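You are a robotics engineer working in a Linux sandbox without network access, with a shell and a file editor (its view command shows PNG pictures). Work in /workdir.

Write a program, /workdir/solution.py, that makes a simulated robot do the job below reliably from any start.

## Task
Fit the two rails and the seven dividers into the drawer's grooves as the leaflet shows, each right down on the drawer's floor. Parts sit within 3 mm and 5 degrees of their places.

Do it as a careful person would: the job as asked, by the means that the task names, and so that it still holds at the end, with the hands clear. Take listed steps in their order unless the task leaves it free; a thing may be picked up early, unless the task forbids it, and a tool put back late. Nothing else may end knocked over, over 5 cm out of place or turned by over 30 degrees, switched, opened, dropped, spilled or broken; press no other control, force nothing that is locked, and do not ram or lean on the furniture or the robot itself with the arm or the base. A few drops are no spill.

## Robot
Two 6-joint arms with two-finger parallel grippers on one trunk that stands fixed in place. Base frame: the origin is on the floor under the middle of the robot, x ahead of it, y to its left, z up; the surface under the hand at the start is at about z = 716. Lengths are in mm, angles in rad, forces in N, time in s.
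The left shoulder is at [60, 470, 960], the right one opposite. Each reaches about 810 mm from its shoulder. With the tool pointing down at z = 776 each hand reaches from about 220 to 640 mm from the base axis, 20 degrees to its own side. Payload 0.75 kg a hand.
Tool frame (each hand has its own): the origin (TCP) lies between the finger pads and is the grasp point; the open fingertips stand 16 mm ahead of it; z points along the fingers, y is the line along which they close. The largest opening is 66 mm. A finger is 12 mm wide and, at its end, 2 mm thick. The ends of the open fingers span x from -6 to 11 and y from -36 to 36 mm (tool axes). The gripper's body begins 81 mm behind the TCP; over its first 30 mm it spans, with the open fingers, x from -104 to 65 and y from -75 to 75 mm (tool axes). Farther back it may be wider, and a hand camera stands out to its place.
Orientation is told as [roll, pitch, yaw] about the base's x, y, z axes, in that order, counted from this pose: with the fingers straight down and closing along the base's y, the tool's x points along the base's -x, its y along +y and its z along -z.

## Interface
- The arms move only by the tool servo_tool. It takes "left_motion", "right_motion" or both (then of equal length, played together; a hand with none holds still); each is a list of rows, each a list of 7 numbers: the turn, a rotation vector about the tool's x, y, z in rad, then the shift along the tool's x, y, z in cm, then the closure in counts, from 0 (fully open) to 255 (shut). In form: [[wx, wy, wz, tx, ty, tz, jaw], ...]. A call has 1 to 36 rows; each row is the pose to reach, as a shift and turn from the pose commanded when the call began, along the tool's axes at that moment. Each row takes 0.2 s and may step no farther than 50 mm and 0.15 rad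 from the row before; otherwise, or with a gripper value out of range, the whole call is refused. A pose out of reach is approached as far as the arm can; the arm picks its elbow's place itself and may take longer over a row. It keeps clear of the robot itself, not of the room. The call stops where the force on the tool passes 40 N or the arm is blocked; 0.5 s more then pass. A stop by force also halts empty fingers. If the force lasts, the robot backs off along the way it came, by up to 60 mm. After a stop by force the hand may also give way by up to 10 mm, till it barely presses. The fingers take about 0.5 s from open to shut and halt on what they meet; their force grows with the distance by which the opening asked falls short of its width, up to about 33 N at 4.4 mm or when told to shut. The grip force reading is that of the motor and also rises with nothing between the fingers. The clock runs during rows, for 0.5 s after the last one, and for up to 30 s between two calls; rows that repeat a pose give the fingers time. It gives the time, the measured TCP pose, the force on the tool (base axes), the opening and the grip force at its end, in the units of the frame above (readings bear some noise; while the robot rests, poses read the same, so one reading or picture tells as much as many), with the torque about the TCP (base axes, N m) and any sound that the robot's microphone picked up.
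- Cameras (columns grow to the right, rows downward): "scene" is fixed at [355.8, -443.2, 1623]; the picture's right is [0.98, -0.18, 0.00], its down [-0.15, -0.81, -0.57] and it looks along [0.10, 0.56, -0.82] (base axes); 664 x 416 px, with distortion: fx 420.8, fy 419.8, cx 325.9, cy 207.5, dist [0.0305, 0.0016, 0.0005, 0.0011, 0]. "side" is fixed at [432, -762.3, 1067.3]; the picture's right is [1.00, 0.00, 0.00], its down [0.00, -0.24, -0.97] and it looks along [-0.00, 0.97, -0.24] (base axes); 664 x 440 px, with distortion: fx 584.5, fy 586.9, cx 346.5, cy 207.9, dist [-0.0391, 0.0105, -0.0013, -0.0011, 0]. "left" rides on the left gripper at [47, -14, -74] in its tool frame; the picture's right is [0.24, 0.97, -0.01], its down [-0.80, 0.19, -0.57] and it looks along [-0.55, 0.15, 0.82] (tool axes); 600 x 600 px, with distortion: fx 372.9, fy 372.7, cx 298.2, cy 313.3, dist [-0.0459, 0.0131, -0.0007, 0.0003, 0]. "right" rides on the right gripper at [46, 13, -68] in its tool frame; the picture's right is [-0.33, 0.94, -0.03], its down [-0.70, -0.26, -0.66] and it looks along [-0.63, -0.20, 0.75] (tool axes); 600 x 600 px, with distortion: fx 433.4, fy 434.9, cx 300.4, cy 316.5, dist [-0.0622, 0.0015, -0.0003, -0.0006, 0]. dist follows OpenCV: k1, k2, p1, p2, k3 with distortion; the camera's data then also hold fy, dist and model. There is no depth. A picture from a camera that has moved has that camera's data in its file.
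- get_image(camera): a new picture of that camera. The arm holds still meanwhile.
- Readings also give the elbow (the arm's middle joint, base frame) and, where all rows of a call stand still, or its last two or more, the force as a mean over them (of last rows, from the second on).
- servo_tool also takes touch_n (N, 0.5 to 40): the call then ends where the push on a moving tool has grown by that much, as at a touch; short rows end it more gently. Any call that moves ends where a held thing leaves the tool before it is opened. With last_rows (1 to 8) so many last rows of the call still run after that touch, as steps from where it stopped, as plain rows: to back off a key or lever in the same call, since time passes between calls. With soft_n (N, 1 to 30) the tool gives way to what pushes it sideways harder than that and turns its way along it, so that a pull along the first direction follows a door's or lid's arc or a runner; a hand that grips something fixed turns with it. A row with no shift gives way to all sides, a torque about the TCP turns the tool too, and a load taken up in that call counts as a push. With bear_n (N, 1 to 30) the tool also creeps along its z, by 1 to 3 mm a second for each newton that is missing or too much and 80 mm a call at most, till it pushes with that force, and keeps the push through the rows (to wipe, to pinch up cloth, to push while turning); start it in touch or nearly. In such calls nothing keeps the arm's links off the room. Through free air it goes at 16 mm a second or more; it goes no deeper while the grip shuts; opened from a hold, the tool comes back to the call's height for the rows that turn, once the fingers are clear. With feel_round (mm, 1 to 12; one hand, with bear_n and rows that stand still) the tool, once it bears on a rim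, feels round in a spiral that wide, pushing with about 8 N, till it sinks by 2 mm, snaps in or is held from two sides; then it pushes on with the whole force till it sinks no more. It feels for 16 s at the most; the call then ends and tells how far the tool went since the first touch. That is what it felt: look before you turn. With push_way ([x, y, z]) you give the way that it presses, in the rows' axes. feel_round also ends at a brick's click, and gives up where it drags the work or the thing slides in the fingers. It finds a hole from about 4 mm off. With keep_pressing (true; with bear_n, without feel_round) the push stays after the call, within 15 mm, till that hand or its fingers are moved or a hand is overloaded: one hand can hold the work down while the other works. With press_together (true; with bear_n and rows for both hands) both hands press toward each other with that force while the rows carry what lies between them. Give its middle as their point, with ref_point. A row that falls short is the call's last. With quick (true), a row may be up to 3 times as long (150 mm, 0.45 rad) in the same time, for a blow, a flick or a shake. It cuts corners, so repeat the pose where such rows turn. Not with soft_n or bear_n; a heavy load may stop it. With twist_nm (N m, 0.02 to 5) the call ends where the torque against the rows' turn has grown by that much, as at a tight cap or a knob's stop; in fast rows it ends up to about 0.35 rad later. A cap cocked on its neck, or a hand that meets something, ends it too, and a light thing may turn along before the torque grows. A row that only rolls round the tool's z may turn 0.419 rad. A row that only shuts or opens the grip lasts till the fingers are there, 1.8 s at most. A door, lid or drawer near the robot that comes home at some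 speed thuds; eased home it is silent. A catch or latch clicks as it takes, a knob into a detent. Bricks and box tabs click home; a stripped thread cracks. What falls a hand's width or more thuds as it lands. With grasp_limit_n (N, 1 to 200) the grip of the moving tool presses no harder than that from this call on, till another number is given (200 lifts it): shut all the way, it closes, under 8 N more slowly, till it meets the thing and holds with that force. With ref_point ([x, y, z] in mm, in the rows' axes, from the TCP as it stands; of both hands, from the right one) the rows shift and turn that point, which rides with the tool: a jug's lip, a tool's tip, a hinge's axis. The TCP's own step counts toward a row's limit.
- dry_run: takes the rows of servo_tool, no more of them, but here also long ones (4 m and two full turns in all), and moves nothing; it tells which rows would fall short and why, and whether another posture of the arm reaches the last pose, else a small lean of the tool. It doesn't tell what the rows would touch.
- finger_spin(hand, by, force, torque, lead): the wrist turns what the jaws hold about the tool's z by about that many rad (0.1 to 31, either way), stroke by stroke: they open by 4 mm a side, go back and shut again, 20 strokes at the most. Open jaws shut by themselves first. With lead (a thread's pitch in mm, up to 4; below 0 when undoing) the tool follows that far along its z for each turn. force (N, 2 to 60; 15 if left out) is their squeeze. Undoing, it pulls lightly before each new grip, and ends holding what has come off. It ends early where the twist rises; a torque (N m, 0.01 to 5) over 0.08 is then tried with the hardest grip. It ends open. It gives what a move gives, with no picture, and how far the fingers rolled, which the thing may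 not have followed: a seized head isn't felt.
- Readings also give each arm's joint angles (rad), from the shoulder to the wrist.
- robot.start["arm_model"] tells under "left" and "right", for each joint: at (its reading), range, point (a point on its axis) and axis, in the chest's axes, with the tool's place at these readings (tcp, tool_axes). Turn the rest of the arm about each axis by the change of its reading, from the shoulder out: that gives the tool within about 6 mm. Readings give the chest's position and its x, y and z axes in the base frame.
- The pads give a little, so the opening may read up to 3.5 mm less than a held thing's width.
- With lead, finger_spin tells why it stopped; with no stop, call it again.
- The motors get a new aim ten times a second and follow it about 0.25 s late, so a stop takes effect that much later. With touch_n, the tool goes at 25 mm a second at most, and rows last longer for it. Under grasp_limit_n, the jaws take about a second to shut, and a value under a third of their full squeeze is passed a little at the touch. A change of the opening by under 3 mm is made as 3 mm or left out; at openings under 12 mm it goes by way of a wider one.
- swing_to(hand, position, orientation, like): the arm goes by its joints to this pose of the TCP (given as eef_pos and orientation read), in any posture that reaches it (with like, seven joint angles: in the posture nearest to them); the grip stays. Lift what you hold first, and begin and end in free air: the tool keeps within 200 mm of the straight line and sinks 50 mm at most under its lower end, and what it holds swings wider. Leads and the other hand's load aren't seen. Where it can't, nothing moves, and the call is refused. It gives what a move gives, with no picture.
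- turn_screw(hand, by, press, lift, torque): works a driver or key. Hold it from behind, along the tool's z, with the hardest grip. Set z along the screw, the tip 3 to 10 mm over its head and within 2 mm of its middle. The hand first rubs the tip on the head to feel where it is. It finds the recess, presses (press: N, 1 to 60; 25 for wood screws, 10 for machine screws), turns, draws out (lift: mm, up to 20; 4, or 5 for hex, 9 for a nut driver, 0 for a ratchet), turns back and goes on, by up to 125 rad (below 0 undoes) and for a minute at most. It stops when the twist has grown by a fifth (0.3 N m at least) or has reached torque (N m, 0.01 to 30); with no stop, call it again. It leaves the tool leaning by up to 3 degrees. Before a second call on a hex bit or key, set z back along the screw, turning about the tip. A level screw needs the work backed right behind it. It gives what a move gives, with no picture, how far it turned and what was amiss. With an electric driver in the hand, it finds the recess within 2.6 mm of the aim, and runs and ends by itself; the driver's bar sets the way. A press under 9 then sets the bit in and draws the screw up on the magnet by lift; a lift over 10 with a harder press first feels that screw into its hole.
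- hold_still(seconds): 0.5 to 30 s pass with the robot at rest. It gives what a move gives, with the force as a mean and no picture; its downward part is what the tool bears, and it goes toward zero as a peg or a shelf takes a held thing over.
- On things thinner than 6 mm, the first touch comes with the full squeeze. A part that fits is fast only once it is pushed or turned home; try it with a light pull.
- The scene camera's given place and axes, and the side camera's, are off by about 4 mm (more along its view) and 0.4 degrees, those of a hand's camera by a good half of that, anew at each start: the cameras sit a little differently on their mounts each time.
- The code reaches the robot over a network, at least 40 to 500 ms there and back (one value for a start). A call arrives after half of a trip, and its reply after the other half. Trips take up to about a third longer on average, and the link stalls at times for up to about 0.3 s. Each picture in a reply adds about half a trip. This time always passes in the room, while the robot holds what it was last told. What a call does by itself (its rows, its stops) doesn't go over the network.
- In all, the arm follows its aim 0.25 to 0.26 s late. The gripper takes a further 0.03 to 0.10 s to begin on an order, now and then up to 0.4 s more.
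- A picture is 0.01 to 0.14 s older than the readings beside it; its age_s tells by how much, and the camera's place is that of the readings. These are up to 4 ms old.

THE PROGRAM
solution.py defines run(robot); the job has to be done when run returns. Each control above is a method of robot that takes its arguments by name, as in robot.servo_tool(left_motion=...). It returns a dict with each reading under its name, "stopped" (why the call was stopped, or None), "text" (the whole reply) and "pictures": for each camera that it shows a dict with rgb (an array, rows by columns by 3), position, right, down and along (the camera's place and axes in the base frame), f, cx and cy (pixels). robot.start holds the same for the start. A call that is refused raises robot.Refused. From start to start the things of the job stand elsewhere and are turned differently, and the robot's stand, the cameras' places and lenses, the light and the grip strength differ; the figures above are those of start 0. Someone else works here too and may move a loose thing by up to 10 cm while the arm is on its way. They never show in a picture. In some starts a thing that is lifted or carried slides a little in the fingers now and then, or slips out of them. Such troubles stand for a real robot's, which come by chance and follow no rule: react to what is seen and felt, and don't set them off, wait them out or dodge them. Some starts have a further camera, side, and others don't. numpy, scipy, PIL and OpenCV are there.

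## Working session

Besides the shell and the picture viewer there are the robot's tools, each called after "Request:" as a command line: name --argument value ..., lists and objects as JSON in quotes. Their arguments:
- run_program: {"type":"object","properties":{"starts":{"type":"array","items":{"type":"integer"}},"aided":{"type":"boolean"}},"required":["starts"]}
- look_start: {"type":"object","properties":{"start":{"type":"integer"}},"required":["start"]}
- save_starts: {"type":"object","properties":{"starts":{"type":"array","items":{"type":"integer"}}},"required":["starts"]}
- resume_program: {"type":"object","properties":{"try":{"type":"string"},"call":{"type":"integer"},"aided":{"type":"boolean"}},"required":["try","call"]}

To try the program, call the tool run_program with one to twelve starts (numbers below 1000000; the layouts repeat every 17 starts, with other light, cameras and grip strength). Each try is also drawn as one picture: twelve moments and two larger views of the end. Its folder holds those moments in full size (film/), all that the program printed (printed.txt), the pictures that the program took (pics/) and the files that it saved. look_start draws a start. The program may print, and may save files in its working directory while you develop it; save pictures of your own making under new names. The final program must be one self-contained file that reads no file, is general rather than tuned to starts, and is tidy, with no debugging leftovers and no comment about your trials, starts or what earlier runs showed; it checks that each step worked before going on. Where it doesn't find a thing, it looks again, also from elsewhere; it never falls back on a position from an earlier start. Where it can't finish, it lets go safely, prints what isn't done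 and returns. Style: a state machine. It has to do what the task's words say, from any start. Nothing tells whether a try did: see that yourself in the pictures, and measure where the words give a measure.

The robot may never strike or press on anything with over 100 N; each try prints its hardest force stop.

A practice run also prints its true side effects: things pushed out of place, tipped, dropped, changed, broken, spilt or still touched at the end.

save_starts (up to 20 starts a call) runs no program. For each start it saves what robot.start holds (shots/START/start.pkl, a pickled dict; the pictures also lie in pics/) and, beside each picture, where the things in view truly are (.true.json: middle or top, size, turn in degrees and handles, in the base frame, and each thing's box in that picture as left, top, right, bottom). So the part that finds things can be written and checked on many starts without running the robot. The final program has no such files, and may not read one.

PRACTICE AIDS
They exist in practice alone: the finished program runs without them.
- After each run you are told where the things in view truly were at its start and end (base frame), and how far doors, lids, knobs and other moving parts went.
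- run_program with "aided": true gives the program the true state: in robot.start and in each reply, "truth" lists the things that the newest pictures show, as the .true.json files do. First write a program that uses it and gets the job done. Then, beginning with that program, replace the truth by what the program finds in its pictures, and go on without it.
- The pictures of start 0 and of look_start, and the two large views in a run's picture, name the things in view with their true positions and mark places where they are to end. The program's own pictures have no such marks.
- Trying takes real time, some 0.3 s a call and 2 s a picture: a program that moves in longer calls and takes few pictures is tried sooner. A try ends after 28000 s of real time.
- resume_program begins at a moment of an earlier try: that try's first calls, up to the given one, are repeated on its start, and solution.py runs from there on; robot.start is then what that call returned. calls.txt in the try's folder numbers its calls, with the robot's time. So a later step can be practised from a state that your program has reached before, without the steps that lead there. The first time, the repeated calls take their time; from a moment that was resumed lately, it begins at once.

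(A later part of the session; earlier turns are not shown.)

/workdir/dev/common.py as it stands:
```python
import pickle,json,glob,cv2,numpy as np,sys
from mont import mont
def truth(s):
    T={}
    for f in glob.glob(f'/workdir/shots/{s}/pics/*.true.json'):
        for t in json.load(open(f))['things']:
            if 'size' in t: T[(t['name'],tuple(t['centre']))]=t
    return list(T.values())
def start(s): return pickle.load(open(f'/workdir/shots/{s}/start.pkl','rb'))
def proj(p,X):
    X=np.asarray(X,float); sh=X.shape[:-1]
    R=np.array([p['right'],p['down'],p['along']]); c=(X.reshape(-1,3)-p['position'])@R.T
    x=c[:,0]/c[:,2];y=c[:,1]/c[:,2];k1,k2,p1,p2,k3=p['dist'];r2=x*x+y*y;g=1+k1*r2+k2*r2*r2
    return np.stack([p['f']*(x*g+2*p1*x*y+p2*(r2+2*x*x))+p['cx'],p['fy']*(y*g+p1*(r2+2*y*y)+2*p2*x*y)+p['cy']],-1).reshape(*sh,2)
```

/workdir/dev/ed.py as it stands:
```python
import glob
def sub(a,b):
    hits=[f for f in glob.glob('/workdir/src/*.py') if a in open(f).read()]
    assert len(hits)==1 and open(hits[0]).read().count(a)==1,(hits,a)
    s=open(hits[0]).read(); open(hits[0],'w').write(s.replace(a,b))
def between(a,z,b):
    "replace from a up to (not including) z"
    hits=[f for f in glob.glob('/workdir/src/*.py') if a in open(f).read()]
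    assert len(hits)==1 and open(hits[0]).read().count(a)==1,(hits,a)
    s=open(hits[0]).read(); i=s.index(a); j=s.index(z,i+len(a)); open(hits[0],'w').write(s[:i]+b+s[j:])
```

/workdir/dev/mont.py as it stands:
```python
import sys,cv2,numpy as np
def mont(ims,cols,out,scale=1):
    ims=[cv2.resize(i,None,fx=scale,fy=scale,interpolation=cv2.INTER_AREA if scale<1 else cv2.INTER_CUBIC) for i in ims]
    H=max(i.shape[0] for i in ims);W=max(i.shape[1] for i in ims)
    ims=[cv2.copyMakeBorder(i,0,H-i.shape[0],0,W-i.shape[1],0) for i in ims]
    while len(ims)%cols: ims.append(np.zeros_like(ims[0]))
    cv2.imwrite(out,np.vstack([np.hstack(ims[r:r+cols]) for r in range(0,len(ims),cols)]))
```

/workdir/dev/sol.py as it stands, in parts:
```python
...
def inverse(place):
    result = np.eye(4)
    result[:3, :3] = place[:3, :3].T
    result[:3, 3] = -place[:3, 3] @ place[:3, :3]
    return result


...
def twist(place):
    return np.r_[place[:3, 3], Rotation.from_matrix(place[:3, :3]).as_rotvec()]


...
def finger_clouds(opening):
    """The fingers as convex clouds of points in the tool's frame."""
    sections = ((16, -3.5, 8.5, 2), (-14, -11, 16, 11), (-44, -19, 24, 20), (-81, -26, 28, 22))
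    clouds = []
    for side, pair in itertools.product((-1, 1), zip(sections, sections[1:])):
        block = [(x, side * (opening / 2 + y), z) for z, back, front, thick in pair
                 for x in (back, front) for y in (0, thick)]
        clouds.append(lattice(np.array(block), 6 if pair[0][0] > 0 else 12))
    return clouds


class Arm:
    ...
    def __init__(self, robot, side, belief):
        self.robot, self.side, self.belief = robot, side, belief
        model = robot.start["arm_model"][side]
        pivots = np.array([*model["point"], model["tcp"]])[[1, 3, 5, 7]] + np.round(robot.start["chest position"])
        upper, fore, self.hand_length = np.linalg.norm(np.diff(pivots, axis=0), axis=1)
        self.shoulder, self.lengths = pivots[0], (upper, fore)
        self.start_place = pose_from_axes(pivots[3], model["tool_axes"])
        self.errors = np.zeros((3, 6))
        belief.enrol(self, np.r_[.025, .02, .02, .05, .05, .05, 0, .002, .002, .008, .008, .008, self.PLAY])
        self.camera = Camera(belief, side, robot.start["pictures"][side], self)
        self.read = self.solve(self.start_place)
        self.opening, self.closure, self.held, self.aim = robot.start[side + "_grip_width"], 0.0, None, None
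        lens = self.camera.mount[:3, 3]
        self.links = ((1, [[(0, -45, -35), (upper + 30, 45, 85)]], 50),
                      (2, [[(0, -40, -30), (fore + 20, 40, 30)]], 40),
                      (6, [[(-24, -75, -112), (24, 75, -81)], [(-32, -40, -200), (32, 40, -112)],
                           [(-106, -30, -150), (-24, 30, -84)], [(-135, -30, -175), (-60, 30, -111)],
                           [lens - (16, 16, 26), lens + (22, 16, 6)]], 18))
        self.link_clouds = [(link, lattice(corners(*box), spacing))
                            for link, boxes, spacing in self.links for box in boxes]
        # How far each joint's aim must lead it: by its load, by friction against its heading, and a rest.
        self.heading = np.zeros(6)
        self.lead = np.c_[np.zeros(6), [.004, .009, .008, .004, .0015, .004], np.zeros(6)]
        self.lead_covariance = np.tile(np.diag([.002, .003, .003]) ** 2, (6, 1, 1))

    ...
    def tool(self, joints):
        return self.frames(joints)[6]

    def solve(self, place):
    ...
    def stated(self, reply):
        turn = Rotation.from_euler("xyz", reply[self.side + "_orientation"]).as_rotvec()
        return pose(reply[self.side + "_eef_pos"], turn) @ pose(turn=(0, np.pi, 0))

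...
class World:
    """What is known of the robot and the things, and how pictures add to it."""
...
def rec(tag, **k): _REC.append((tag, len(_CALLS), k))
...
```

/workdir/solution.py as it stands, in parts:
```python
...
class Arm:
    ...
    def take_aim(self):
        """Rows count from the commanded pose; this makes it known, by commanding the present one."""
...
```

View /workdir/view/a.png

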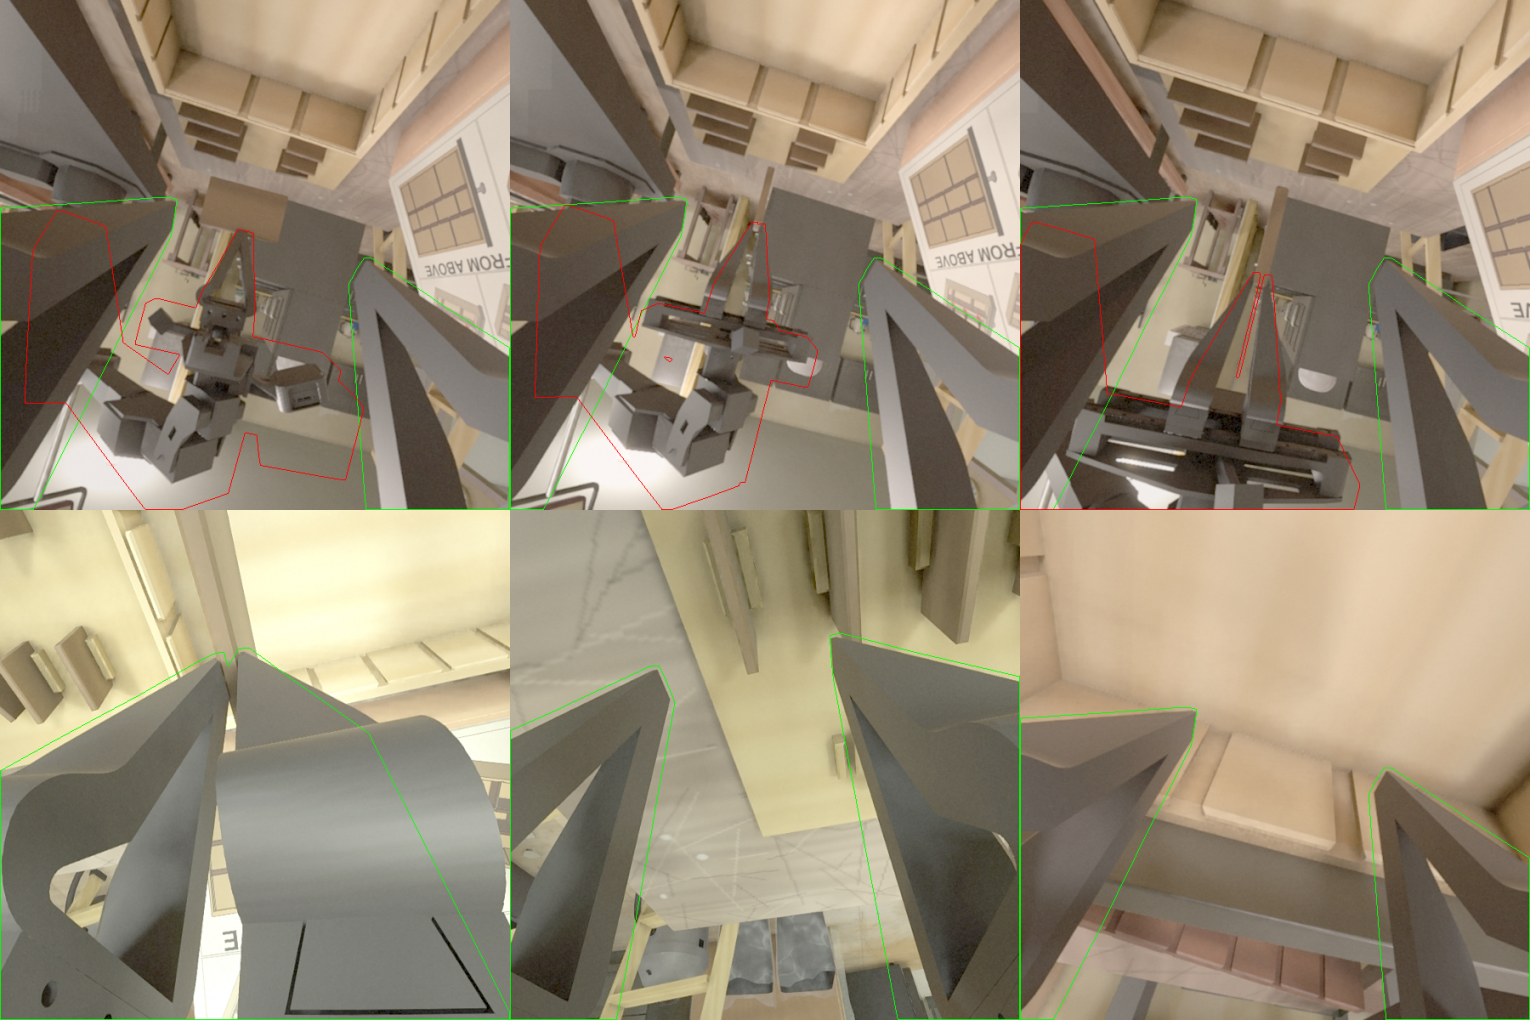

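```bash
cd /workdir && ./py - <<'E'
from ed import *
sub('((16, -3.5, 8.5, 2), (-14, -11, 16, 11), (-44, -19, 24, 20), (-81, -26, 28, 22))','((16, -3.5, 8.5, 2), (-14, -10, 15.5, 11), (-40, -16, 22, 21), (-48, -20, 29, 27), (-81, -24, 29, 27))')
sub('''[(-106, -30, -150), (-24, 30, -84)], [(-135, -30, -175), (-60, 30, -111)],
                           [lens''','''[(-115, -30, -160), (-24, 30, -88)], [lens''')
E
./build
```

```text
1485 solution.py
```

Request:
run_program --starts '[9,0]' --aided true

```text
start 9: the program ran to its end; ended at 735 s after 410 calls; force stops 0; side effects: dv short1 is still touched; picture: runs/006_start9/film.png
truly, at the start (base frame, mm): grooved rail middle [351.0, 292.0, 754.0], turned -176.0 degrees; grooved rail middle [341.0, 369.0, 754.0], turned 169.0 degrees; long divider middle [305.0, -195.0, 754.0], turned 94.0 degrees; long divider middle [308.0, -246.0, 754.0], turned 94.0 degrees; short divider middle [448.0, -186.0, 754.0], turned 94.0 degrees; short divider middle [452.0, -236.0, 754.0], turned 94.0 degrees; short divider middle [447.0, -266.0, 754.0], turned 111.0 degrees; medium divider middle [311.0, -297.0, 754.0], turned 94.0 degrees; medium divider middle [315.0, -348.0, 754.0], turned 94.0 degrees; cutlery drawer middle [367.0, 59.0, 777.0], turned -86.0 degrees; drawer job board middle [368.0, 37.0, 730.0], turned -86.0 degrees; drawer leaflet middle [640.0, 81.0, 920.0], turned -86.0 degrees; drawer leaflet riser middle [642.0, 81.0, 752.0], turned -86.0 degrees
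truly, at the end (base frame, mm): grooved rail middle [409.0, 39.0, 796.0], turned -86.0 degrees; grooved rail middle [346.0, 35.0, 763.0], turned 94.0 degrees; long divider middle [294.0, 78.0, 763.0], turned -87.0 degrees; long divider middle [303.0, -61.0, 763.0], turned 94.0 degrees; short divider middle [304.0, 351.0, 995.0], turned -88.0 degrees; short divider middle [452.0, -237.0, 754.0], turned 94.0 degrees; short divider middle [447.0, -266.0, 754.0], turned 111.0 degrees; medium divider middle [312.0, -297.0, 754.0], turned 94.0 degrees; medium divider middle [315.0, -348.0, 754.0], turned 94.0 degrees; cutlery drawer middle [368.0, 58.0, 777.0], turned -86.0 degrees; drawer job board middle [369.0, 37.0, 730.0], turned -86.0 degrees; drawer leaflet middle [640.0, 81.0, 920.0], turned -86.0 degrees
truly, parts that move: work light switch turns from -25 (shut) to 25 (open) degrees: 25 at the start, 25 to 25 on the way, 25 at the end
the left arm was stopped: None
Not done: short divider in groove 1, short divider in groove 3, short divider in groove 5, medium divider in groove 2, medium divider in groove 4

start 0: the program ran to its end; ended at 58 s after 19 calls; force stops 0; side effects: none; picture: runs/006_start0/film.png
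truly, at the start (base frame, mm): grooved rail middle [419.0, 415.0, 754.0], turned -167.0 degrees; grooved rail middle [403.0, 485.0, 754.0], turned -167.0 degrees; long divider middle [452.0, -91.0, 754.0], turned 103.0 degrees; long divider middle [453.0, -127.0, 754.0], turned 113.0 degrees; short divider middle [598.0, -57.0, 754.0], turned 103.0 degrees; short divider middle [610.0, -109.0, 754.0], turned 103.0 degrees; short divider middle [627.0, -183.0, 754.0], turned 110.0 degrees; medium divider middle [476.0, -194.0, 754.0], turned 103.0 degrees; medium divider middle [479.0, -224.0, 754.0], turned 112.0 degrees; cutlery drawer middle [474.0, 179.0, 778.0], turned -77.0 degrees; drawer job board middle [479.0, 157.0, 729.0], turned -77.0 degrees
truly, at the end (base frame, mm): grooved rail middle [419.0, 415.0, 754.0], turned -167.0 degrees; grooved rail middle [403.0, 485.0, 754.0], turned -167.0 degrees; long divider middle [452.0, -91.0, 754.0], turned 103.0 degrees; long divider middle [453.0, -127.0, 754.0], turned 113.0 degrees; short divider middle [598.0, -57.0, 754.0], turned 103.0 degrees; short divider middle [610.0, -109.0, 754.0], turned 103.0 degrees; short divider middle [627.0, -183.0, 754.0], turned 110.0 degrees; medium divider middle [476.0, -194.0, 754.0], turned 103.0 degrees; medium divider middle [479.0, -224.0, 754.0], turned 112.0 degrees; work light switch middle [344.0, -579.0, 1062.0], turned to 25.0 degrees (shut -25.0, open 25.0); cutlery drawer middle [474.0, 179.0, 778.0], turned -77.0 degrees; work light battery middle [285.0, -681.0, 1031.0], turned -31.0 degrees; work light middle [355.0, -561.0, 884.0], turned -31.0 degrees; drawer job board middle [479.0, 157.0, 729.0], turned -77.0 degrees
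truly, parts that move: work light switch turns from -25 (shut) to 25 (open) degrees: 25 at the start, 25 to 25 on the way, 25 at the end
a motion was refused: row 3 steps farther than a row can; nothing moved
Not done: rail 2, rail 1, long divider in groove 2, long divider in groove 5, short divider in groove 1, short divider in groove 3, short divider in groove 5, medium divider in groove 2, medium divider in groove 4
```

```bash
cd /workdir; grep -v '  see\|  cand\|  viewpoint' runs/006_start9/log.txt | cut -c1-190 | sed 's/  */ /g' | head -130; tail -22 runs/006_start0/log.txt | cut -c1-170
```

```text
[0 0s] STATE find_drawer None
[3 0s] STATE calibrate None
[28 88s] CAL left [-3.87 0.3 2.93 -1.84 -4.31 -1.42 0. -0.07 0.63 -1.5 -4.16 1.2 ] [-1.77 0.48 -4.27 0.45 -2.87 -1.44] drawer [365.07 35.56 730.47 0. 0. 0.06] scale 95.
[51 172s] CAL right [-17.28 -25.35 6.79 90.32 -33.57 -55.23 0. 0.74 2.03 -0.71 2.33 -4.93] [-1.34 -0.8 -1.68 5.77 4.66 2.86] drawer [368.62 38.5 731.27 -0. -0. 0
[51 172s] STATE plan None
[51 172s] STATE survey rail 2
[61 198s] STATE plan rail 2
[61 198s] LEG rail 2 left 0.12 grasp [20. 0. -3.96 0. 0.15 0. ] from [351.11 292.58 754.2 ] to slot gap 0
[61 198s] STATE approach rail 2
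[63 204s] STATE pick rail 2
[75 221s] grasp miss [-0.09 0.39 0.39 -5.25 -3.22 8.67]
[76 223s] width 10.10
[77 226s] STATE carry rail 2
[81 239s] feet [ -1.75 3.65 108.48 -1.75 2.85 108.24] rims [55.72 55.72] in hand [-0.23 -0.09 0.83 1.52 3.7 0.27] True
[81 239s] STATE align rail 2
[89 249s] feet [ 0.83 -0.59 58.76 0.71 -0.14 66.83] rims [55.72 55.72] in hand [-0.07 -0.05 0.72 1.19 2.49 0.32] True
[89 249s] STATE enter rail 2
[92 252s] feet [ 0.49 -0.29 50.75 0.36 -1. 59.3 ] rims [55.73 55.73] in hand [ 0.25 -0. 0.75 0.15 1.3 0.55] True
[97 260s] settled [-0.8 -0.11 51.13 -0.92 -0.79 59.48]
[100 262s] feet [-1.51 -0.71 50.92 -1.59 0.05 44.33] rims [55.73 55.73] in hand [ 0.17 0.04 0.91 -1. 23.41 0.02] True
[100 262s] STATE lower rail 2
[103 266s] feet [-4.9 -0.77 26.09 -4.97 -0.57 19.49] rims [55.74 55.74] in hand [ 0.19 0.05 0.9 -1. 23.39 0.05] False
[106 270s] feet [-7.59 -1.03 21.63 -7.75 -1.03 12.13] rims [55.74 55.74] in hand [ 0.21 0.05 0.9 -1. 23.38 0.06] False
[109 273s] feet [-11.3 -0.76 14.3 -11.51 -1.39 3.36] rims [55.74 55.74] in hand [ 0.22 0.06 0.91 -0.98 23.31 0.09] False
[113 282s] STATE check rail 2
[115 282s] SEATED rail 2 [ 0. -0.19 0.28 -0. 0.03 1.03] True
[115 282s] STATE plan rail 2
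[115 282s] LEG rail 1 left 0.13 grasp [-14. 0. -3.95 0. 0.15 0. ] from [340.06 369.73 754.04] to slot gap 0
[115 282s] STATE approach rail 1
[117 288s] STATE pick rail 1
[127 302s] grasp miss [-0.68 -0.05 0.11 2.05 -2.57 -1.11]
[128 304s] width 10.10
[129 307s] STATE carry rail 1
[134 321s] feet [ 1.51 -2.4 108.81 1.49 -0.39 106.45] rims [55.73 55.73] in hand [-0.72 0.14 -0.61 7.11 10.38 1.46] True
[134 321s] STATE align rail 1
[142 331s] feet [ 0.54 -0.65 59.05 0.42 -0.08 67.28] rims [55.75 55.75] in hand [-1.08 0.22 -0.73 10.46 9.95 3.7 ] True
[142 331s] STATE enter rail 1
[145 334s] feet [-0.07 -0.51 51.89 -0.24 0.25 61.47] rims [55.75 55.75] in hand [-1.42 0.24 -0.6 13.78 10.2 4.71] True
[148 337s] feet [-0.67 -0.03 47.77 -0.67 1.4 48.92] rims [55.75 55.75] in hand [-1.52 0.26 -0.74 16.35 8.89 5.69] True
[148 337s] STATE lower rail 1
[151 341s] feet [-0.51 -0.08 1.28 -0.51 0.99 0.08] rims [55.75 55.75] in hand [-1.79 0.24 -0.69 16.75 14.43 5.24] True
[154 344s] feet [ 0.57 -0.05 0.92 0.56 1.26 -0.19] rims [55.76 55.76] in hand [-1.66 0.21 -0.65 16.39 20. 5.1 ] True
[158 352s] STATE check rail 1
[160 352s] SEATED rail 1 [ 0.81 -0.09 0.72 0.81 0.33 0.66] True
[160 352s] STATE plan rail 1
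[160 352s] STATE survey long divider in groove 2
[170 372s] STATE plan long divider in groove 2
[170 372s] LEG long divider in groove 2 right 0.36 grasp [ 0. 0. -3.96 0. -0.3 0. ] from [ 306.6 -193.08 754.03] to slot gap 0
[170 372s] STATE approach long divider in groove 2
[173 385s] STATE pick long divider in groove 2
[180 394s] UNSEEN before pick
[183 398s] grasp miss [-0.45 0.54 -0.08 0.08 -2.08 -3.62]
[184 400s] width 4.70
[185 403s] STATE carry long divider in groove 2
[190 419s] feet [-4.21 3.15 84.04 -4.21 3.67 83.37] rims [55.73 46.83] in hand [-3.16 -0.99 2.86 -6.48 9.51 8.65] True
[190 419s] STATE align long divider in groove 2
[198 429s] feet [ 0.14 -0.51 60.79 0.14 -0.81 60.4 ] rims [55.74 46.97] in hand [-3.04 -1.08 3.04 -5.68 7.57 6.89] True
[198 429s] STATE enter long divider in groove 2
[201 432s] feet [ 0.46 0.58 54.11 0.46 0.33 53.08] rims [55.74 46.97] in hand [-3.33 -1.1 3.52 -6.09 19.68 9.98] True
[201 432s] MISSED
[202 434s] STATE align long divider in groove 2
[210 442s] feet [ 0.79 0.49 60.31 0.79 0.45 60.59] rims [55.74 47.03] in hand [-2.94 -1.18 2.94 -5.28 16.8 9.66] True
[210 442s] STATE enter long divider in groove 2
[213 446s] feet [ 0.33 -0.92 50.22 0.32 -1.35 49.3 ] rims [55.75 47.06] in hand [-2.6 -1.19 2.81 -5.36 24.94 8.49] True
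[218 453s] settled [ 0.49 -0.74 46.92 0.49 -1.21 46.79]
[221 455s] feet [-0.03 -0.17 45.23 -0.03 -0.57 44.7 ] rims [55.75 47.08] in hand [-3. -1.17 3.12 -5.62 28.85 7.61] True
[221 455s] MISSED
[222 458s] STATE align long divider in groove 2
[230 466s] feet [-0.33 -1.09 57.51 -0.34 -1.71 56.95] rims [55.75 47.1 ] in hand [-3.28 -1.16 3. -6.61 31.07 7.25] True
[237 474s] feet [ 0.13 2.63 61.91 0.13 2.78 62.34] rims [55.75 47.11] in hand [-3.12 -1.19 3.04 -6.24 25.87 7.16] True
[244 482s] feet [-1.43 -0.68 57.02 -1.43 -0.9 56.14] rims [55.75 47.12] in hand [-3.27 -1.18 2.99 -6.71 30.56 6.93] True
[244 482s] STATE enter long divider in groove 2
[247 484s] feet [-0.33 0.05 52.54 -0.33 -0.08 52.62] rims [55.75 47.12] in hand [-3.29 -1.2 3.16 -6.66 29.35 7.21] True
[250 488s] feet [ 0.05 0.52 45.34 0.05 0.49 45.15] rims [55.75 47.12] in hand [-3.53 -1.22 3.24 -6.12 35.8 8.19] True
[250 488s] MISSED
[251 490s] STATE align long divider in groove 2
[259 498s] feet [ 0.25 2.27 59.99 0.24 1.49 59.83] rims [55.75 47.12] in hand [-3.15 -1.24 2.69 -5.95 33.06 8.23] True
[263 502s] feet [ 0.02 -0.82 57.64 0.01 -0.09 57.21] rims [55.75 47.11] in hand [-3.31 -1.24 2.62 -6.44 37.87 7.76] True
[270 510s] feet [ 0.3 2.57 60.35 0.29 2.14 60.58] rims [55.76 47.11] in hand [-3.09 -1.26 2.88 -6.13 29.32 7.62] True
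[270 510s] STATE enter long divider in groove 2
[273 513s] feet [-0.18 -0.63 52.11 -0.18 -0.91 51.62] rims [55.76 47.11] in hand [-3.11 -1.25 3.14 -6.16 38.36 7.2 ] True
[277 520s] settled [-0.27 -0.01 50.78 -0.27 -0.16 50.62]
[280 522s] feet [-0.48 -0.14 38.5 -0.48 -0.15 37.86] rims [55.75 47.11] in hand [-3.39 -1.24 3.1 -6.14 43.54 6.99] True
[280 522s] STATE lower long divider in groove 2
[283 526s] feet [ 0.66 0.24 -0.06 0.66 0.04 -0.08] rims [55.75 47.1 ] in hand [-2.53 -1.22 3.75 -6.14 43.85 6.99] True
[287 534s] STATE check long divider in groove 2
[289 534s] SEATED long divider in groove 2 [ 0.78 -0.09 -0.64 0.77 0.02 -1.26] True
[289 534s] STATE plan long divider in groove 2
[289 534s] LEG long divider in groove 5 right 0.07 grasp [ 0. 0. -3.95 0. 0.15 0. ] from [ 310.81 -243.72 754.12] to slot gap 0
[289 534s] STATE approach long divider in groove 5
[291 539s] STATE pick long divider in groove 5
[300 551s] grasp miss [-0.34 -0.56 -0.06 -1.13 6.35 5.1 ]
[301 554s] width 4.70
[302 556s] STATE carry long divider in groove 5
[307 571s] feet [ 1.55 -0.44 73.53 1.54 -0.56 75.06] rims [55.77 47.11] in hand [ 0.67 -0.75 2.79 -13.53 -13.9 1.72] True
[307 571s] STATE align long divider in groove 5
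[315 580s] feet [ 0.99 0.52 57.83 0.99 0.32 57.73] rims [55.76 47.12] in hand [ 0.67 -0.76 2.75 -14.16 -12.38 1.16] True
[315 580s] STATE enter long divider in groove 5
[318 583s] feet [ 1.35 0.12 51.96 1.35 -0.22 52.2 ] rims [55.76 47.13] in hand [ 1.19 -0.75 2.79 -14.65 -8.99 0.41] True
[323 591s] settled [ 0.77 -0.13 49.27 0.77 -0.31 49.48]
[326 593s] feet [ 0.26 0.27 38.31 0.25 -0.15 38.98] rims [55.76 47.14] in hand [ 0.94 -0.74 2.81 -14.69 -13.32 0.22] True
[326 593s] STATE lower long divider in groove 5
[329 598s] feet [1.05 1.24 1.32 1.05 1.11 2.2 ] rims [55.76 47.15] in hand [ 1.17 -0.72 2.7 -15.19 -20.72 0.45] True
[332 600s] feet [1.06 1.52 0.51 1.06 1.46 0.44] rims [55.76 47.16] in hand [ 1.66 -0.71 2.27 -16.56 -18.55 0.17] True
[336 609s] STATE check long divider in groove 5
[338 609s] SEATED long divider in groove 5 [-0.24 0.18 -0.97 -0.24 0.08 -1. ] True
[338 609s] STATE plan long divider in groove 5
[338 609s] LEG short divider in groove 1 right 1.55 grasp [ 0. 0. -3.94 0. -0. 0. ] from [ 450.43 -182.21 754.26] to [ 80. 0. 856.06] gap 0
[338 609s] STATE approach short divider in groove 1
[340 615s] STATE pick short divider in groove 1
[351 630s] grasp miss [ 0.23 -0.26 0.48 -1.26 3.57 -2.14]
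[352 632s] width 4.70
[353 635s] STATE set_down short divider in groove 1
[355 640s] in hand [ -0.45 -0.7 4.26 -3.07 -21.06 4.5 ]
[358 646s] set down [-0. -0.3 1.08 0.97 -4. -3.56]
[362 652s] STATE plan short divider in groove 1
[362 652s] LEG short divider in groove 1 left 0.03 grasp [ 0. 0. -3.95 0. -0. 0. ] from [ 79.82 0.7 855.61] to slot gap 0
[362 652s] STATE approach short divider in groove 1
[366 667s] STATE pick short divider in groove 1
[373 677s] grasp miss [ 0.2 0.6 0.48 -4.7 3.79 4.54]
[374 679s] width 4.70
[375 682s] STATE carry short divider in groove 1
[379 692s] feet [ 0.31 -2.69 77.13 0.3 -3.27 77.8 ] rims [47.16 50.71] in hand [ 0.06 -0.34 2.57 7.15 -20.18 -5.7 ] True
[379 692s] STATE align short divider in groove 1
[387 702s] feet [-3.15 -0.19 58.56 -3.35 -0.76 53.82] rims [47.16 50.71] in hand [ 0.05 -0.38 2.63 7.55 -20.83 -7.58] True
[394 710s] feet [-3.16 -0.89 58.5 -3.36 -1.06 53.69] rims [47.16 50.71] in hand [ -0.05 -0.38 2.76 7.82 -20.98 -8.02] True
[401 718s] feet [-3.15 -0.88 58.42 -3.36 -1.08 53.62] rims [47.15 50.71] in hand [ -0.07 -0.39 2.78 7.9 -19.26 -8.79] True
[401 718s] STATE enter short divider in groove 1
[404 721s] feet [-3.2 -1.11 55.67 -3.38 -1.38 51.13] rims [47.15 50.71] in hand [ -0.1 -0.39 2.75 7.69 -21.18 -9.04] True
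[404 721s] MISSED
[0 0s] STATE find_drawer None
[3 0s]   see left drawer n 2708 sup 0.63 chi 2.76 [-10.09   3.34   4.98  15.15 -44.39  15.02]
[3 0s]   see scene drawer n 1296 sup 0.55 chi 2.35 [11.16 19.17  1.06  4.71 -1.82 41.25]
[3 0s]   see right drawer n 688 sup 0.62 chi 0.97 [ -0.59  -6.49  -5.93 -12.72  -8.92   7.09]
[3 0s] STATE calibrate None
[6 16s]   viewpoint left 3.08 0.81 [ 0.16 -1.18  2.16 -1.3   0.99  2.7 ] doubt 7.06
[10 25s]   see left drawer n 1721 sup 0.75 chi 2.19 [  2.73   1.45   4.76  -4.69 -11.81   4.2 ]
[10 25s]   viewpoint left 2.84 0.83 [-0.78 -1.48  2.4   2.37  0.36 -2.56] doubt 3.03
[12 34s]   see left drawer n 2140 sup 0.66 chi 20.99 [ 3.61  3.79 -3.35  7.59 -2.68  3.49]
[12 34s]   viewpoint left 2.83 0.83 [ 0.16 -1.38  2.38 -1.57  0.8  -2.78] doubt 2.11
[15 46s]   see left drawer n 1836 sup 0.71 chi 2.53 [-0.27  0.16  0.2   0.7  -0.89  1.73]
[15 46s]   viewpoint left 2.82 0.86 [-1.14 -1.38  2.28  1.76  0.53  2.66] doubt 1.59
[16 46s] REFUSED servo_tool row 3 steps farther than a row can; nothing moved
[16 46s] HINDERED a motion was refused: row 3 steps farther than a row can; nothing moved
[16 46s] STATE finish None
[19 58s] real 56.09 cpu 13.64
```

View /workdir/runs/006_start9/film.png

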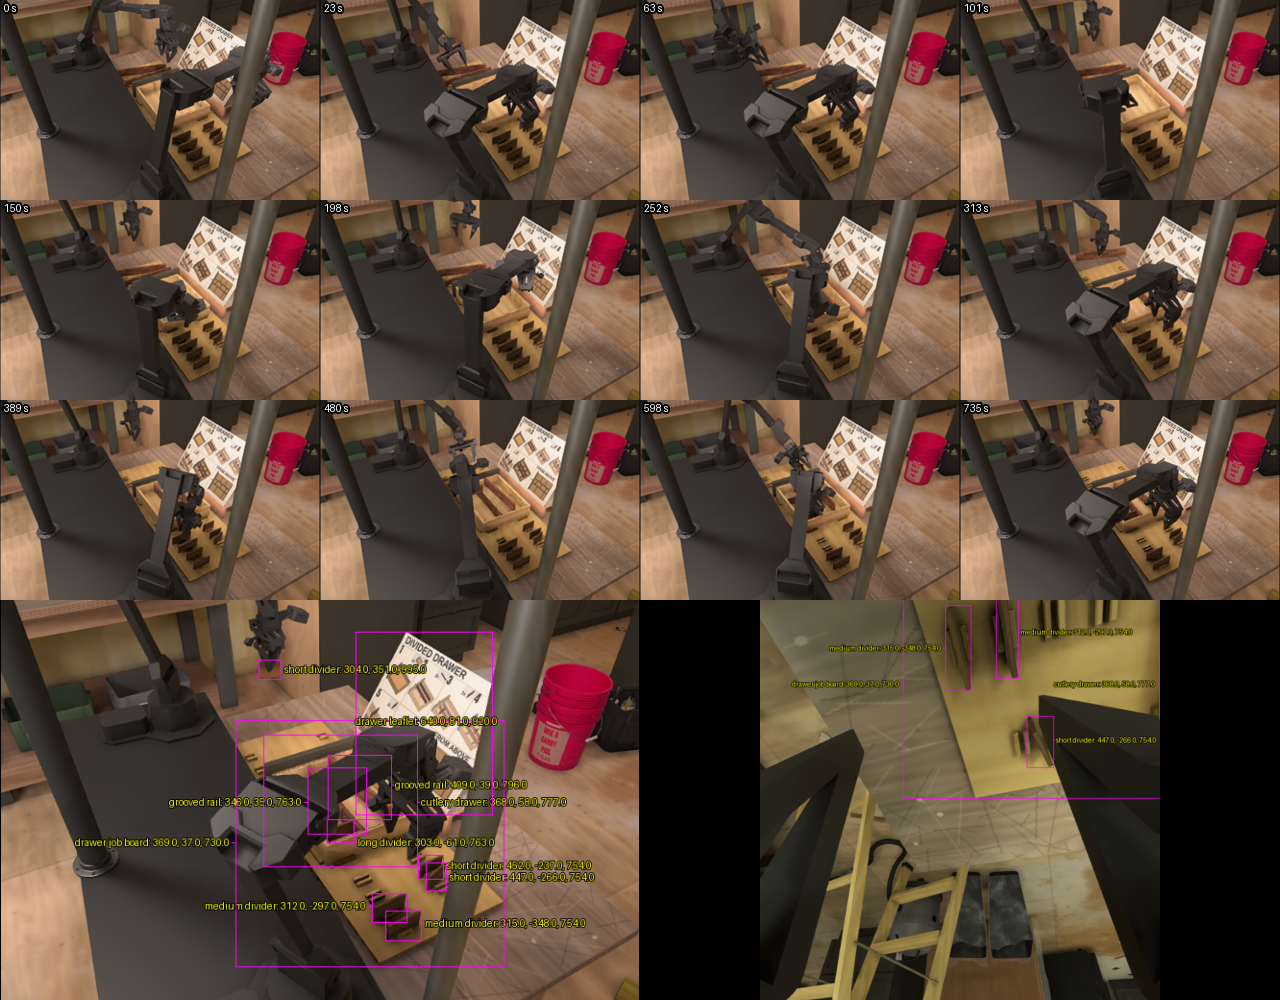

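```bash
cd /workdir && tail -4 runs/006_start9/log.txt | cut -c1-250; ./py - <<'E'
from common import *
from sol import *
np.set_printoptions(precision=1,suppress=True,linewidth=200)
st,C=pickle.load(open('runs/006_start0/calls.pkl','rb')); r=np.array(C[15][1]['left_motion']); print((r[:4]*100), np.linalg.norm(np.diff(r[:,:3],axis=0),axis=1)*100, np.linalg.norm(np.diff(r[:,3:6],axis=0),axis=1)*10)
R=[(n,k) for t,n,k in pickle.load(open('runs/006_start9/rec.pkl','rb')) if t=='drive']
for n,k in R:
    if 222<=n<=268: print(n,'want',(k['goal']-k['origin'])*1e3,'miss',(k['read']-k['goal'])*1e3,'lag',(k['aim']-k['read'])*1e3,k['err'])
print(k['lead'].T*1e3)
E
```

```text
[405 724s] STATE align short divider in groove 1
[406 725s] HINDERED the left arm was stopped: None
[406 725s] STATE finish short divider in groove 1
[410 735s] real 956.31 cpu 60.51
[[   0.3   -0.5    0.4  -17.7   -3.    -8.2    0. ]
 [  -6.2    2.8    7.   -77.7  244.6 -166.7    0. ]
 [  -0.8   -0.6   22.6 -174.   166.7 -122.6    0. ]
 [   2.5   -2.6   33.5 -224.5  108.   -98.5    0. ]] [  9.8  16.9  11.5  11.6  11.6  11.6  11.7  11.7  11.7  11.7  11.8  11.8  11.8  11.8  11.9  11.9  11.9  12.   12.   12.   12.1  12.1  12.2  12.3  12.4  12.5  12.6 616.7  12.6  12.6  12.6  12.6  12.6
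  12.6  12.6] [30.  13.1  8.1  7.9  7.7  7.4  7.2  7.   6.7  6.5  6.3  6.   5.8  5.5  5.3  5.   4.8  4.5  4.3  4.   3.8  3.6  3.3  3.1  2.9  2.7  2.5  2.3  2.1  2.   1.9  1.8  1.7  1.7  1.8]
222 want [  0.  -17.6 -13.6   3.6  29.7 -10.4] miss [  3.6  11.  -13.3   4.8  13.5  -5.9] lag [  5.9 -50.4  -2.2  -2.2  -7.9  -2.2] [-2.7  0.2 -2.9]
223 want [ -1.8 -11.4  -1.3  -8.7   3.5  -1. ] miss [ 2.2  3.2 -3.3  6.5  4.8 -9.2] lag [ -2.  -42.5 -12.1  -7.6   0.7   1. ] [-2.4  0.2 -1.4]
224 want [ -2.4   2.5   9.2  -7.  -15.6  12.9] miss [-1.5 -3.8 -8.1 -0.6  4.  -1.2] lag [ -0.2 -21.5   8.5  -6.5  -5.2   8.7] [1.5 1.2 4.8]
225 want [ 1.4  3.7  8.2  1.2 -3.8  1.1] miss [ 4.3 -2.1  3.9  0.5  0.1  3.4] lag [  4.4 -19.7   4.   -3.1  -5.    5.2] [-2.7  0.4 -0. ]
226 want [-4.5  2.  -3.8  0.   0.1 -3.5] miss [-0.8  0.4 -0.5 -0.6 -4.3  3.7] lag [ -3.2 -20.4  -8.1  -2.4  -0.7  -5.3] [ 0.7  0.7 -0. ]
227 want [ 0.7 -0.5  0.5  0.9  4.4 -3.7] miss [-0.7 -0.5  5.7 -1.2  2.4 -0.6] lag [  6.1 -19.8 -13.9  -1.4  -1.6  -3.8] [ 0.1 -2.  -1.4]
228 want [ 0.6  0.5 -5.7  1.5 -2.3  0.6] miss [-0.8 -0.3  5.1  0.8 -2.2  2.9] lag [  6.7 -19.7 -17.5  -2.6  -1.2   0.7] [ 0.  -1.  -1.5]
231 want [ 1.3  0.9 -5.5 -4.8 -0.3 -4.6] miss [ 0.9  2.  -2.8 -5.6  1.7 -3.6] lag [  5.6 -21.8 -13.6  -0.8  -3.3  -2.5] [0.5 0.1 0.1]
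232 want [-1.  -2.2  2.9  6.2 -1.4  3.8] miss [-0.8  0.5  0.8  6.7 -0.7 -2.6] lag [ -2.2 -39.   -1.9  -5.   -2.3   6.5] [-0.7 -0.1 -1. ]
233 want [ 0.7 -0.6 -0.7 -6.1  1.   2.7] miss [-0.6 -1.8 -0.5 -2.6 -3.3  6.2] lag [  7.1 -37.1 -14.3  -4.4   3.2  -0.2] [1.  0.8 1.5]
234 want [ 0.5  1.7  0.6  3.1  3.5 -6.2] miss [ 1.5 -4.8  5.2 -2.3  1.5 -4. ] lag [  5.5 -15.4  -6.6   0.6   1.1  -2.2] [-0.7 -0.7  1.4]
235 want [-1.6  4.7 -5.2  2.7 -1.4  4.1] miss [  1.9   5.6 -21.9   3.   11.2  -5.7] lag [ -5.  -21.9   3.4  -2.8 -12.3   9.8] [-0.6  2.9  3.2]
238 want [-3.2 -1.1 12.8  2.3 -5.4 -0.3] miss [ 1.  -0.5  8.1  2.2 -8.6  3.4] lag [ -5.5 -37.5   2.1  -4.2  -1.2   5.2] [-1.2  0.1 -2.3]
239 want [-1.   0.4 -7.9 -1.6  9.  -3. ] miss [-2.  -0.9  9.5  0.3 -5.8 -2.7] lag [ -3.5 -36.7 -18.2  -7.6   6.8   0.8] [ 0.6 -1.5 -2.4]
240 want [ 2.   0.8 -9.4  0.   6.   2.8] miss [-1.3  0.7 -6.1 -4.1 10.6  2. ] lag [  6.6 -20.  -11.1  -3.5  -4.3   5.8] [ 1.4 -1.1  1.7]
241 want [  1.2  -0.8   6.3   4.5 -10.3  -1.8] miss [-1.5  0.5 -1.  -1.  -3.4 -1.3] lag [  8.  -37.9   1.1   0.4  -3.    0.1] [1.2 0.4 0.1]
242 want [ 1.5 -0.6  1.1  1.4  3.6  1.5] miss [ 1.2  0.7  5.4  1.3 -0.6  2.6] lag [  6.7 -38.5  -4.4  -0.9   0.4   4.6] [-1.3 -0.9 -2.2]
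245 want [  1.4   8.9   6.8 -11.1 -19.2   7.8] miss [ 0.  -1.9 -4.7  0.7  7.9 -0.3] lag [  7.  -18.9   2.2  -4.5 -10.8   5.7] [ 0.  -0.1  2.4]
248 want [  0.2  19.6  11.2  -2.9 -28.2   8.8] miss [ 1.  -7.8 -8.2 -4.2 13.9 -0.4] lag [  6.1 -13.    5.7   0.5 -16.8   5.7] [0.7 0.5 7.4]
251 want [  0.  -17.1 -13.    3.5  28.6 -10.4] miss [ 0.5 -2.7  9.7  1.5 -4.2 -0.7] lag [  6.5 -35.6 -24.1  -2.    4.4  -1. ] [-1.  -1.  -1.5]
252 want [ -0.6  -2.3 -16.4  -2.2  17.6  -3.4] miss [ 0.7  0.6  3.4  1.5  1.8 -5.6] lag [ -2.7 -38.9 -17.9  -5.3  -1.6   4. ] [-0.9 -1.  -1.6]
253 want [ -0.8   5.1   2.3  -2.1 -12.5   9.7] miss [ 0.3 -5.9 -2.2 -3.2 -3.8  4.3] lag [ -3.  -15.5  -3.5  -1.9  -0.7   6.1] [0.8 2.  4.5]
254 want [-0.4  5.8  2.3  3.7  4.  -4.2] miss [ 0.4 -8.   9.6  4.  -5.2  2.6] lag [ -3.3  -8.  -13.2  -2.9   7.2  -3. ] [-1.1 -0.1  1.5]
255 want [-0.4  7.9 -9.5 -3.6  5.3 -2.5] miss [ 0.1  1.  -6.4 -2.5  8.1 -2.2] lag [ -3.3 -10.7 -16.8  -2.7  -1.9  -0.3] [ 0.5 -0.3  1.5]
256 want [-0.2 -1.   6.4  2.9 -8.   2.3] miss [ 0.6  0.2  4.2 -1.1 -3.5  9.6] lag [ -3.9 -28.5  -9.8   1.2  -0.8  -3.2] [-0.3 -0.2 -1.3]
257 want [-0.7 -0.2 -4.2  1.3  3.6 -9.6] miss [ 0.7  2.3 -4.5  5.   0.5 -1.4] lag [ -4.5 -30.8 -16.5  -3.9   1.3  -7.2] [-1.   1.  -0.4]
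260 want [ 0.1  0.6  3.2 -4.1  2.8 -9. ] miss [-0.  -0.4 -2.8  0.5  0.8 -2.4] lag [ -4.4 -12.4  -2.5  -7.    0.6  -4.9] [0.1 0.6 1.1]
261 want [-0.1  0.1  2.7  0.1 -0.6  3.5] miss [-0.1 -0.1 -0.3 -0.6 -0.7 -2.6] lag [ -4.3 -12.3  -2.6  -6.4  -1.7   4.1] [0.2 0.2 0.2]
264 want [ 0.8 -2.9  2.2 -4.2 -2.3 11.1] miss [-0.8  2.9 -1.7 -2.5 -0.2 -0.6] lag [  5.5 -33.   -1.   -4.1  -1.7   3.9] [ 0.9 -0.2 -1. ]
265 want [ 0.7 -3.   1.8  2.9  0.4  0.8] miss [ 0.7  3.7 -1.1  1.   9.7  1.4] lag [  4.8 -36.5  -0.   -2.2 -11.4   2.5] [-0.9 -1.9 -2. ]
266 want [-0.7 -3.8  1.2 -0.6 -9.6 -1.2] miss [ 0.8  2.5  6.2 -3.6 -5.9  0.6] lag [ -4.9 -37.7  -6.7  -1.3  -2.2  -4.5] [-0.2 -0.6 -3.1]
267 want [-0.9 -2.7 -6.1  4.   6.1 -0.4] miss [ 0.8  2.5 -0.3 -1.2  0.6 -2.3] lag [ -5.6 -40.  -17.4   2.5  -0.3  -2.1] [-0.3 -0.2 -1.3]
268 want [-0.8 -2.6  0.3  1.4 -0.5  2.4] miss [ -0.8   4.8 -15.3   8.7   4.2  -0.2] lag [ -4.7 -44.3  -2.2  -6.5  -7.4   4.5] [-0.3  2.3  1.2]
[[ 0.  -2.5 -3.5 -9.1 -0.7  0.4]
 [ 4.5 10.3  5.9  1.3  1.3  3.8]
 [-2.6  0.8  5.5  1.1 -6.2  0.3]]
```

```bash
cd /workdir && ./py - <<'E'
from common import *
from sol import *
np.set_printoptions(precision=1,suppress=True,linewidth=200)
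class Fake:
    def __init__(s,st): s.start=st
w=World(Fake(start(9))); a=w.arms[0]
H=pickle.load(open('runs/004_start9/hyst.pkl','rb')); C=np.array([h[0] for h in H]); Q=np.array([a.solve(a.stated(h[1])) for h in H])
def d(q1,q0):
    A,B=a.tool(q1),a.tool(q0); return np.r_[A[:3,3]-B[:3,3],1e3*twist(A@inverse(B))[3:]]
print('step',d(C[2],C[1]))
for rng in(range(18,31),range(37,56)):
    lag=(C[rng]-Q[rng]).mean(0); E=np.array([d(Q[i],C[i]-lag) for i in rng]); print(E.T, E.std(0))
E
```

```text
step [ 1.8  1.7 -0.6  5.4  0.7 -1.5]
[[ 0.5 -0.2 -0.4 -0.1  0.2 -1.4 -0.2  0.1  0.6  0.5 -0.1  0.4  0.2]
 [ 0.1  0.1 -0.7 -0.4 -0.3 -1.1  0.6  0.   0.1  0.6  0.1  0.5  0.5]
 [-0.2 -0.2 -0.7  0.4  0.5  1.   0.3 -0.3 -0.5  0.1 -0.5  0.2  0. ]
 [ 4.2 -1.4  4.   1.3 -0.3 -3.9  1.5 -2.1  1.2 -1.4 -0.  -3.6  0.7]
 [ 0.6 -2.6 -1.8 -2.1  3.6  0.2  2.8 -0.7 -0.2 -2.8  2.6 -0.1  0.2]
 [ 2.9 -0.5 -4.   3.5  3.1  1.5 -0.  -0.6 -4.2  1.2  0.6  0.  -3.6]] [0.5 0.5 0.5 2.4 2.  2.5]
[[-0.3 -0.4 -0.6  0.2  0.4 -0.7 -0.6 -0.2 -0.  -0.  -0.  -0.  -0.4 -0.2  0.1  0.4  0.1  0.9  1.4]
 [-0.   0.1  0.1 -0.5 -0.7  0.1 -0.   0.6  0.8  0.8  0.8  0.1 -0.5 -0.1 -0.   0.1 -0.3 -0.6 -0.7]
 [-0.8  0.1  0.3  0.   0.5  0.4 -0.1 -0.2 -0.3 -0.3 -0.3  0.1  0.3  0.3  0.1  0.   0.2 -0.2 -0.2]
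 [ 1.7  1.3 -4.1 -2.5 -2.8  0.8 -4.6  4.   3.6  3.6  3.6  2.3  1.  -0.4 -1.7 -0.1 -1.4 -2.9 -1. ]
 [-0.4  3.1  2.5 -0.1 -2.8  0.5  1.8 -1.   1.1  1.1  1.1  0.9  0.7  0.5  2.3 -1.  -1.2 -3.8 -5.8]
 [-2.6 -0.1  1.5 -4.  -2.6 -2.1  0.4 -1.2  1.2  1.2  1.2  1.5  1.9  2.3  2.6 -3.1 -2.7  2.2  2.2]] [0.5 0.5 0.3 2.7 2.2 2.1]
```

```bash
cd /workdir && cat src/[1-4]_*.py > solution.py && cat >> solution.py <<'E'
def log(*a): pass
def rec(*a,**k): pass
def run(robot):
    import pickle
    np.set_printoptions(precision=2,suppress=True,linewidth=200)
    w=World(robot); out={}
    for a in w.arms: a.take_aim()
    q0=[a.read.copy() for a in w.arms]; dq=np.array([1,1,-1,1,1,1])*.045
    P=dict(A=[0],B=[18,9,0],C=np.linspace(24,0,9),D=[14,7,3.5,1.7,.7,0],E=[15,*np.linspace(4,0,9)],F=[15,6,*np.linspace(2,0,9)],G=[15,*np.linspace(6,0,5)])
    for name,prof in P.items():
        R=[]
        for k in range(18):
            s=(-1)**k; m={}
            for a,q in zip(w.arms,q0):
                aims=[a.tool(q+s*dq*(.5-r/28)) for r in [*prof,0]]; st=[twist(inverse(a.aim)@x) for x in aims]; a.aim=aims[-1]
                m[a.side+'_motion']=[np.r_[x[3:],x[:3]/10,0].tolist() for x in st]
            r=robot.servo_tool(**m); R.append([twist(inverse(a.aim)@a.stated(r))*[1,1,1,1e3,1e3,1e3] for a in w.arms])
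        R=np.array(R[2:]).reshape(8,2,2,2,3); out[name]=R
        print(name,np.sqrt(R.var(0,ddof=1).mean((0,3))).ravel(),(R[:,0]-R[:,1]).mean(0)[:,0].ravel()/2)
    pickle.dump(out,open('n.pkl','wb'))
E
```

```text
(no output)
```

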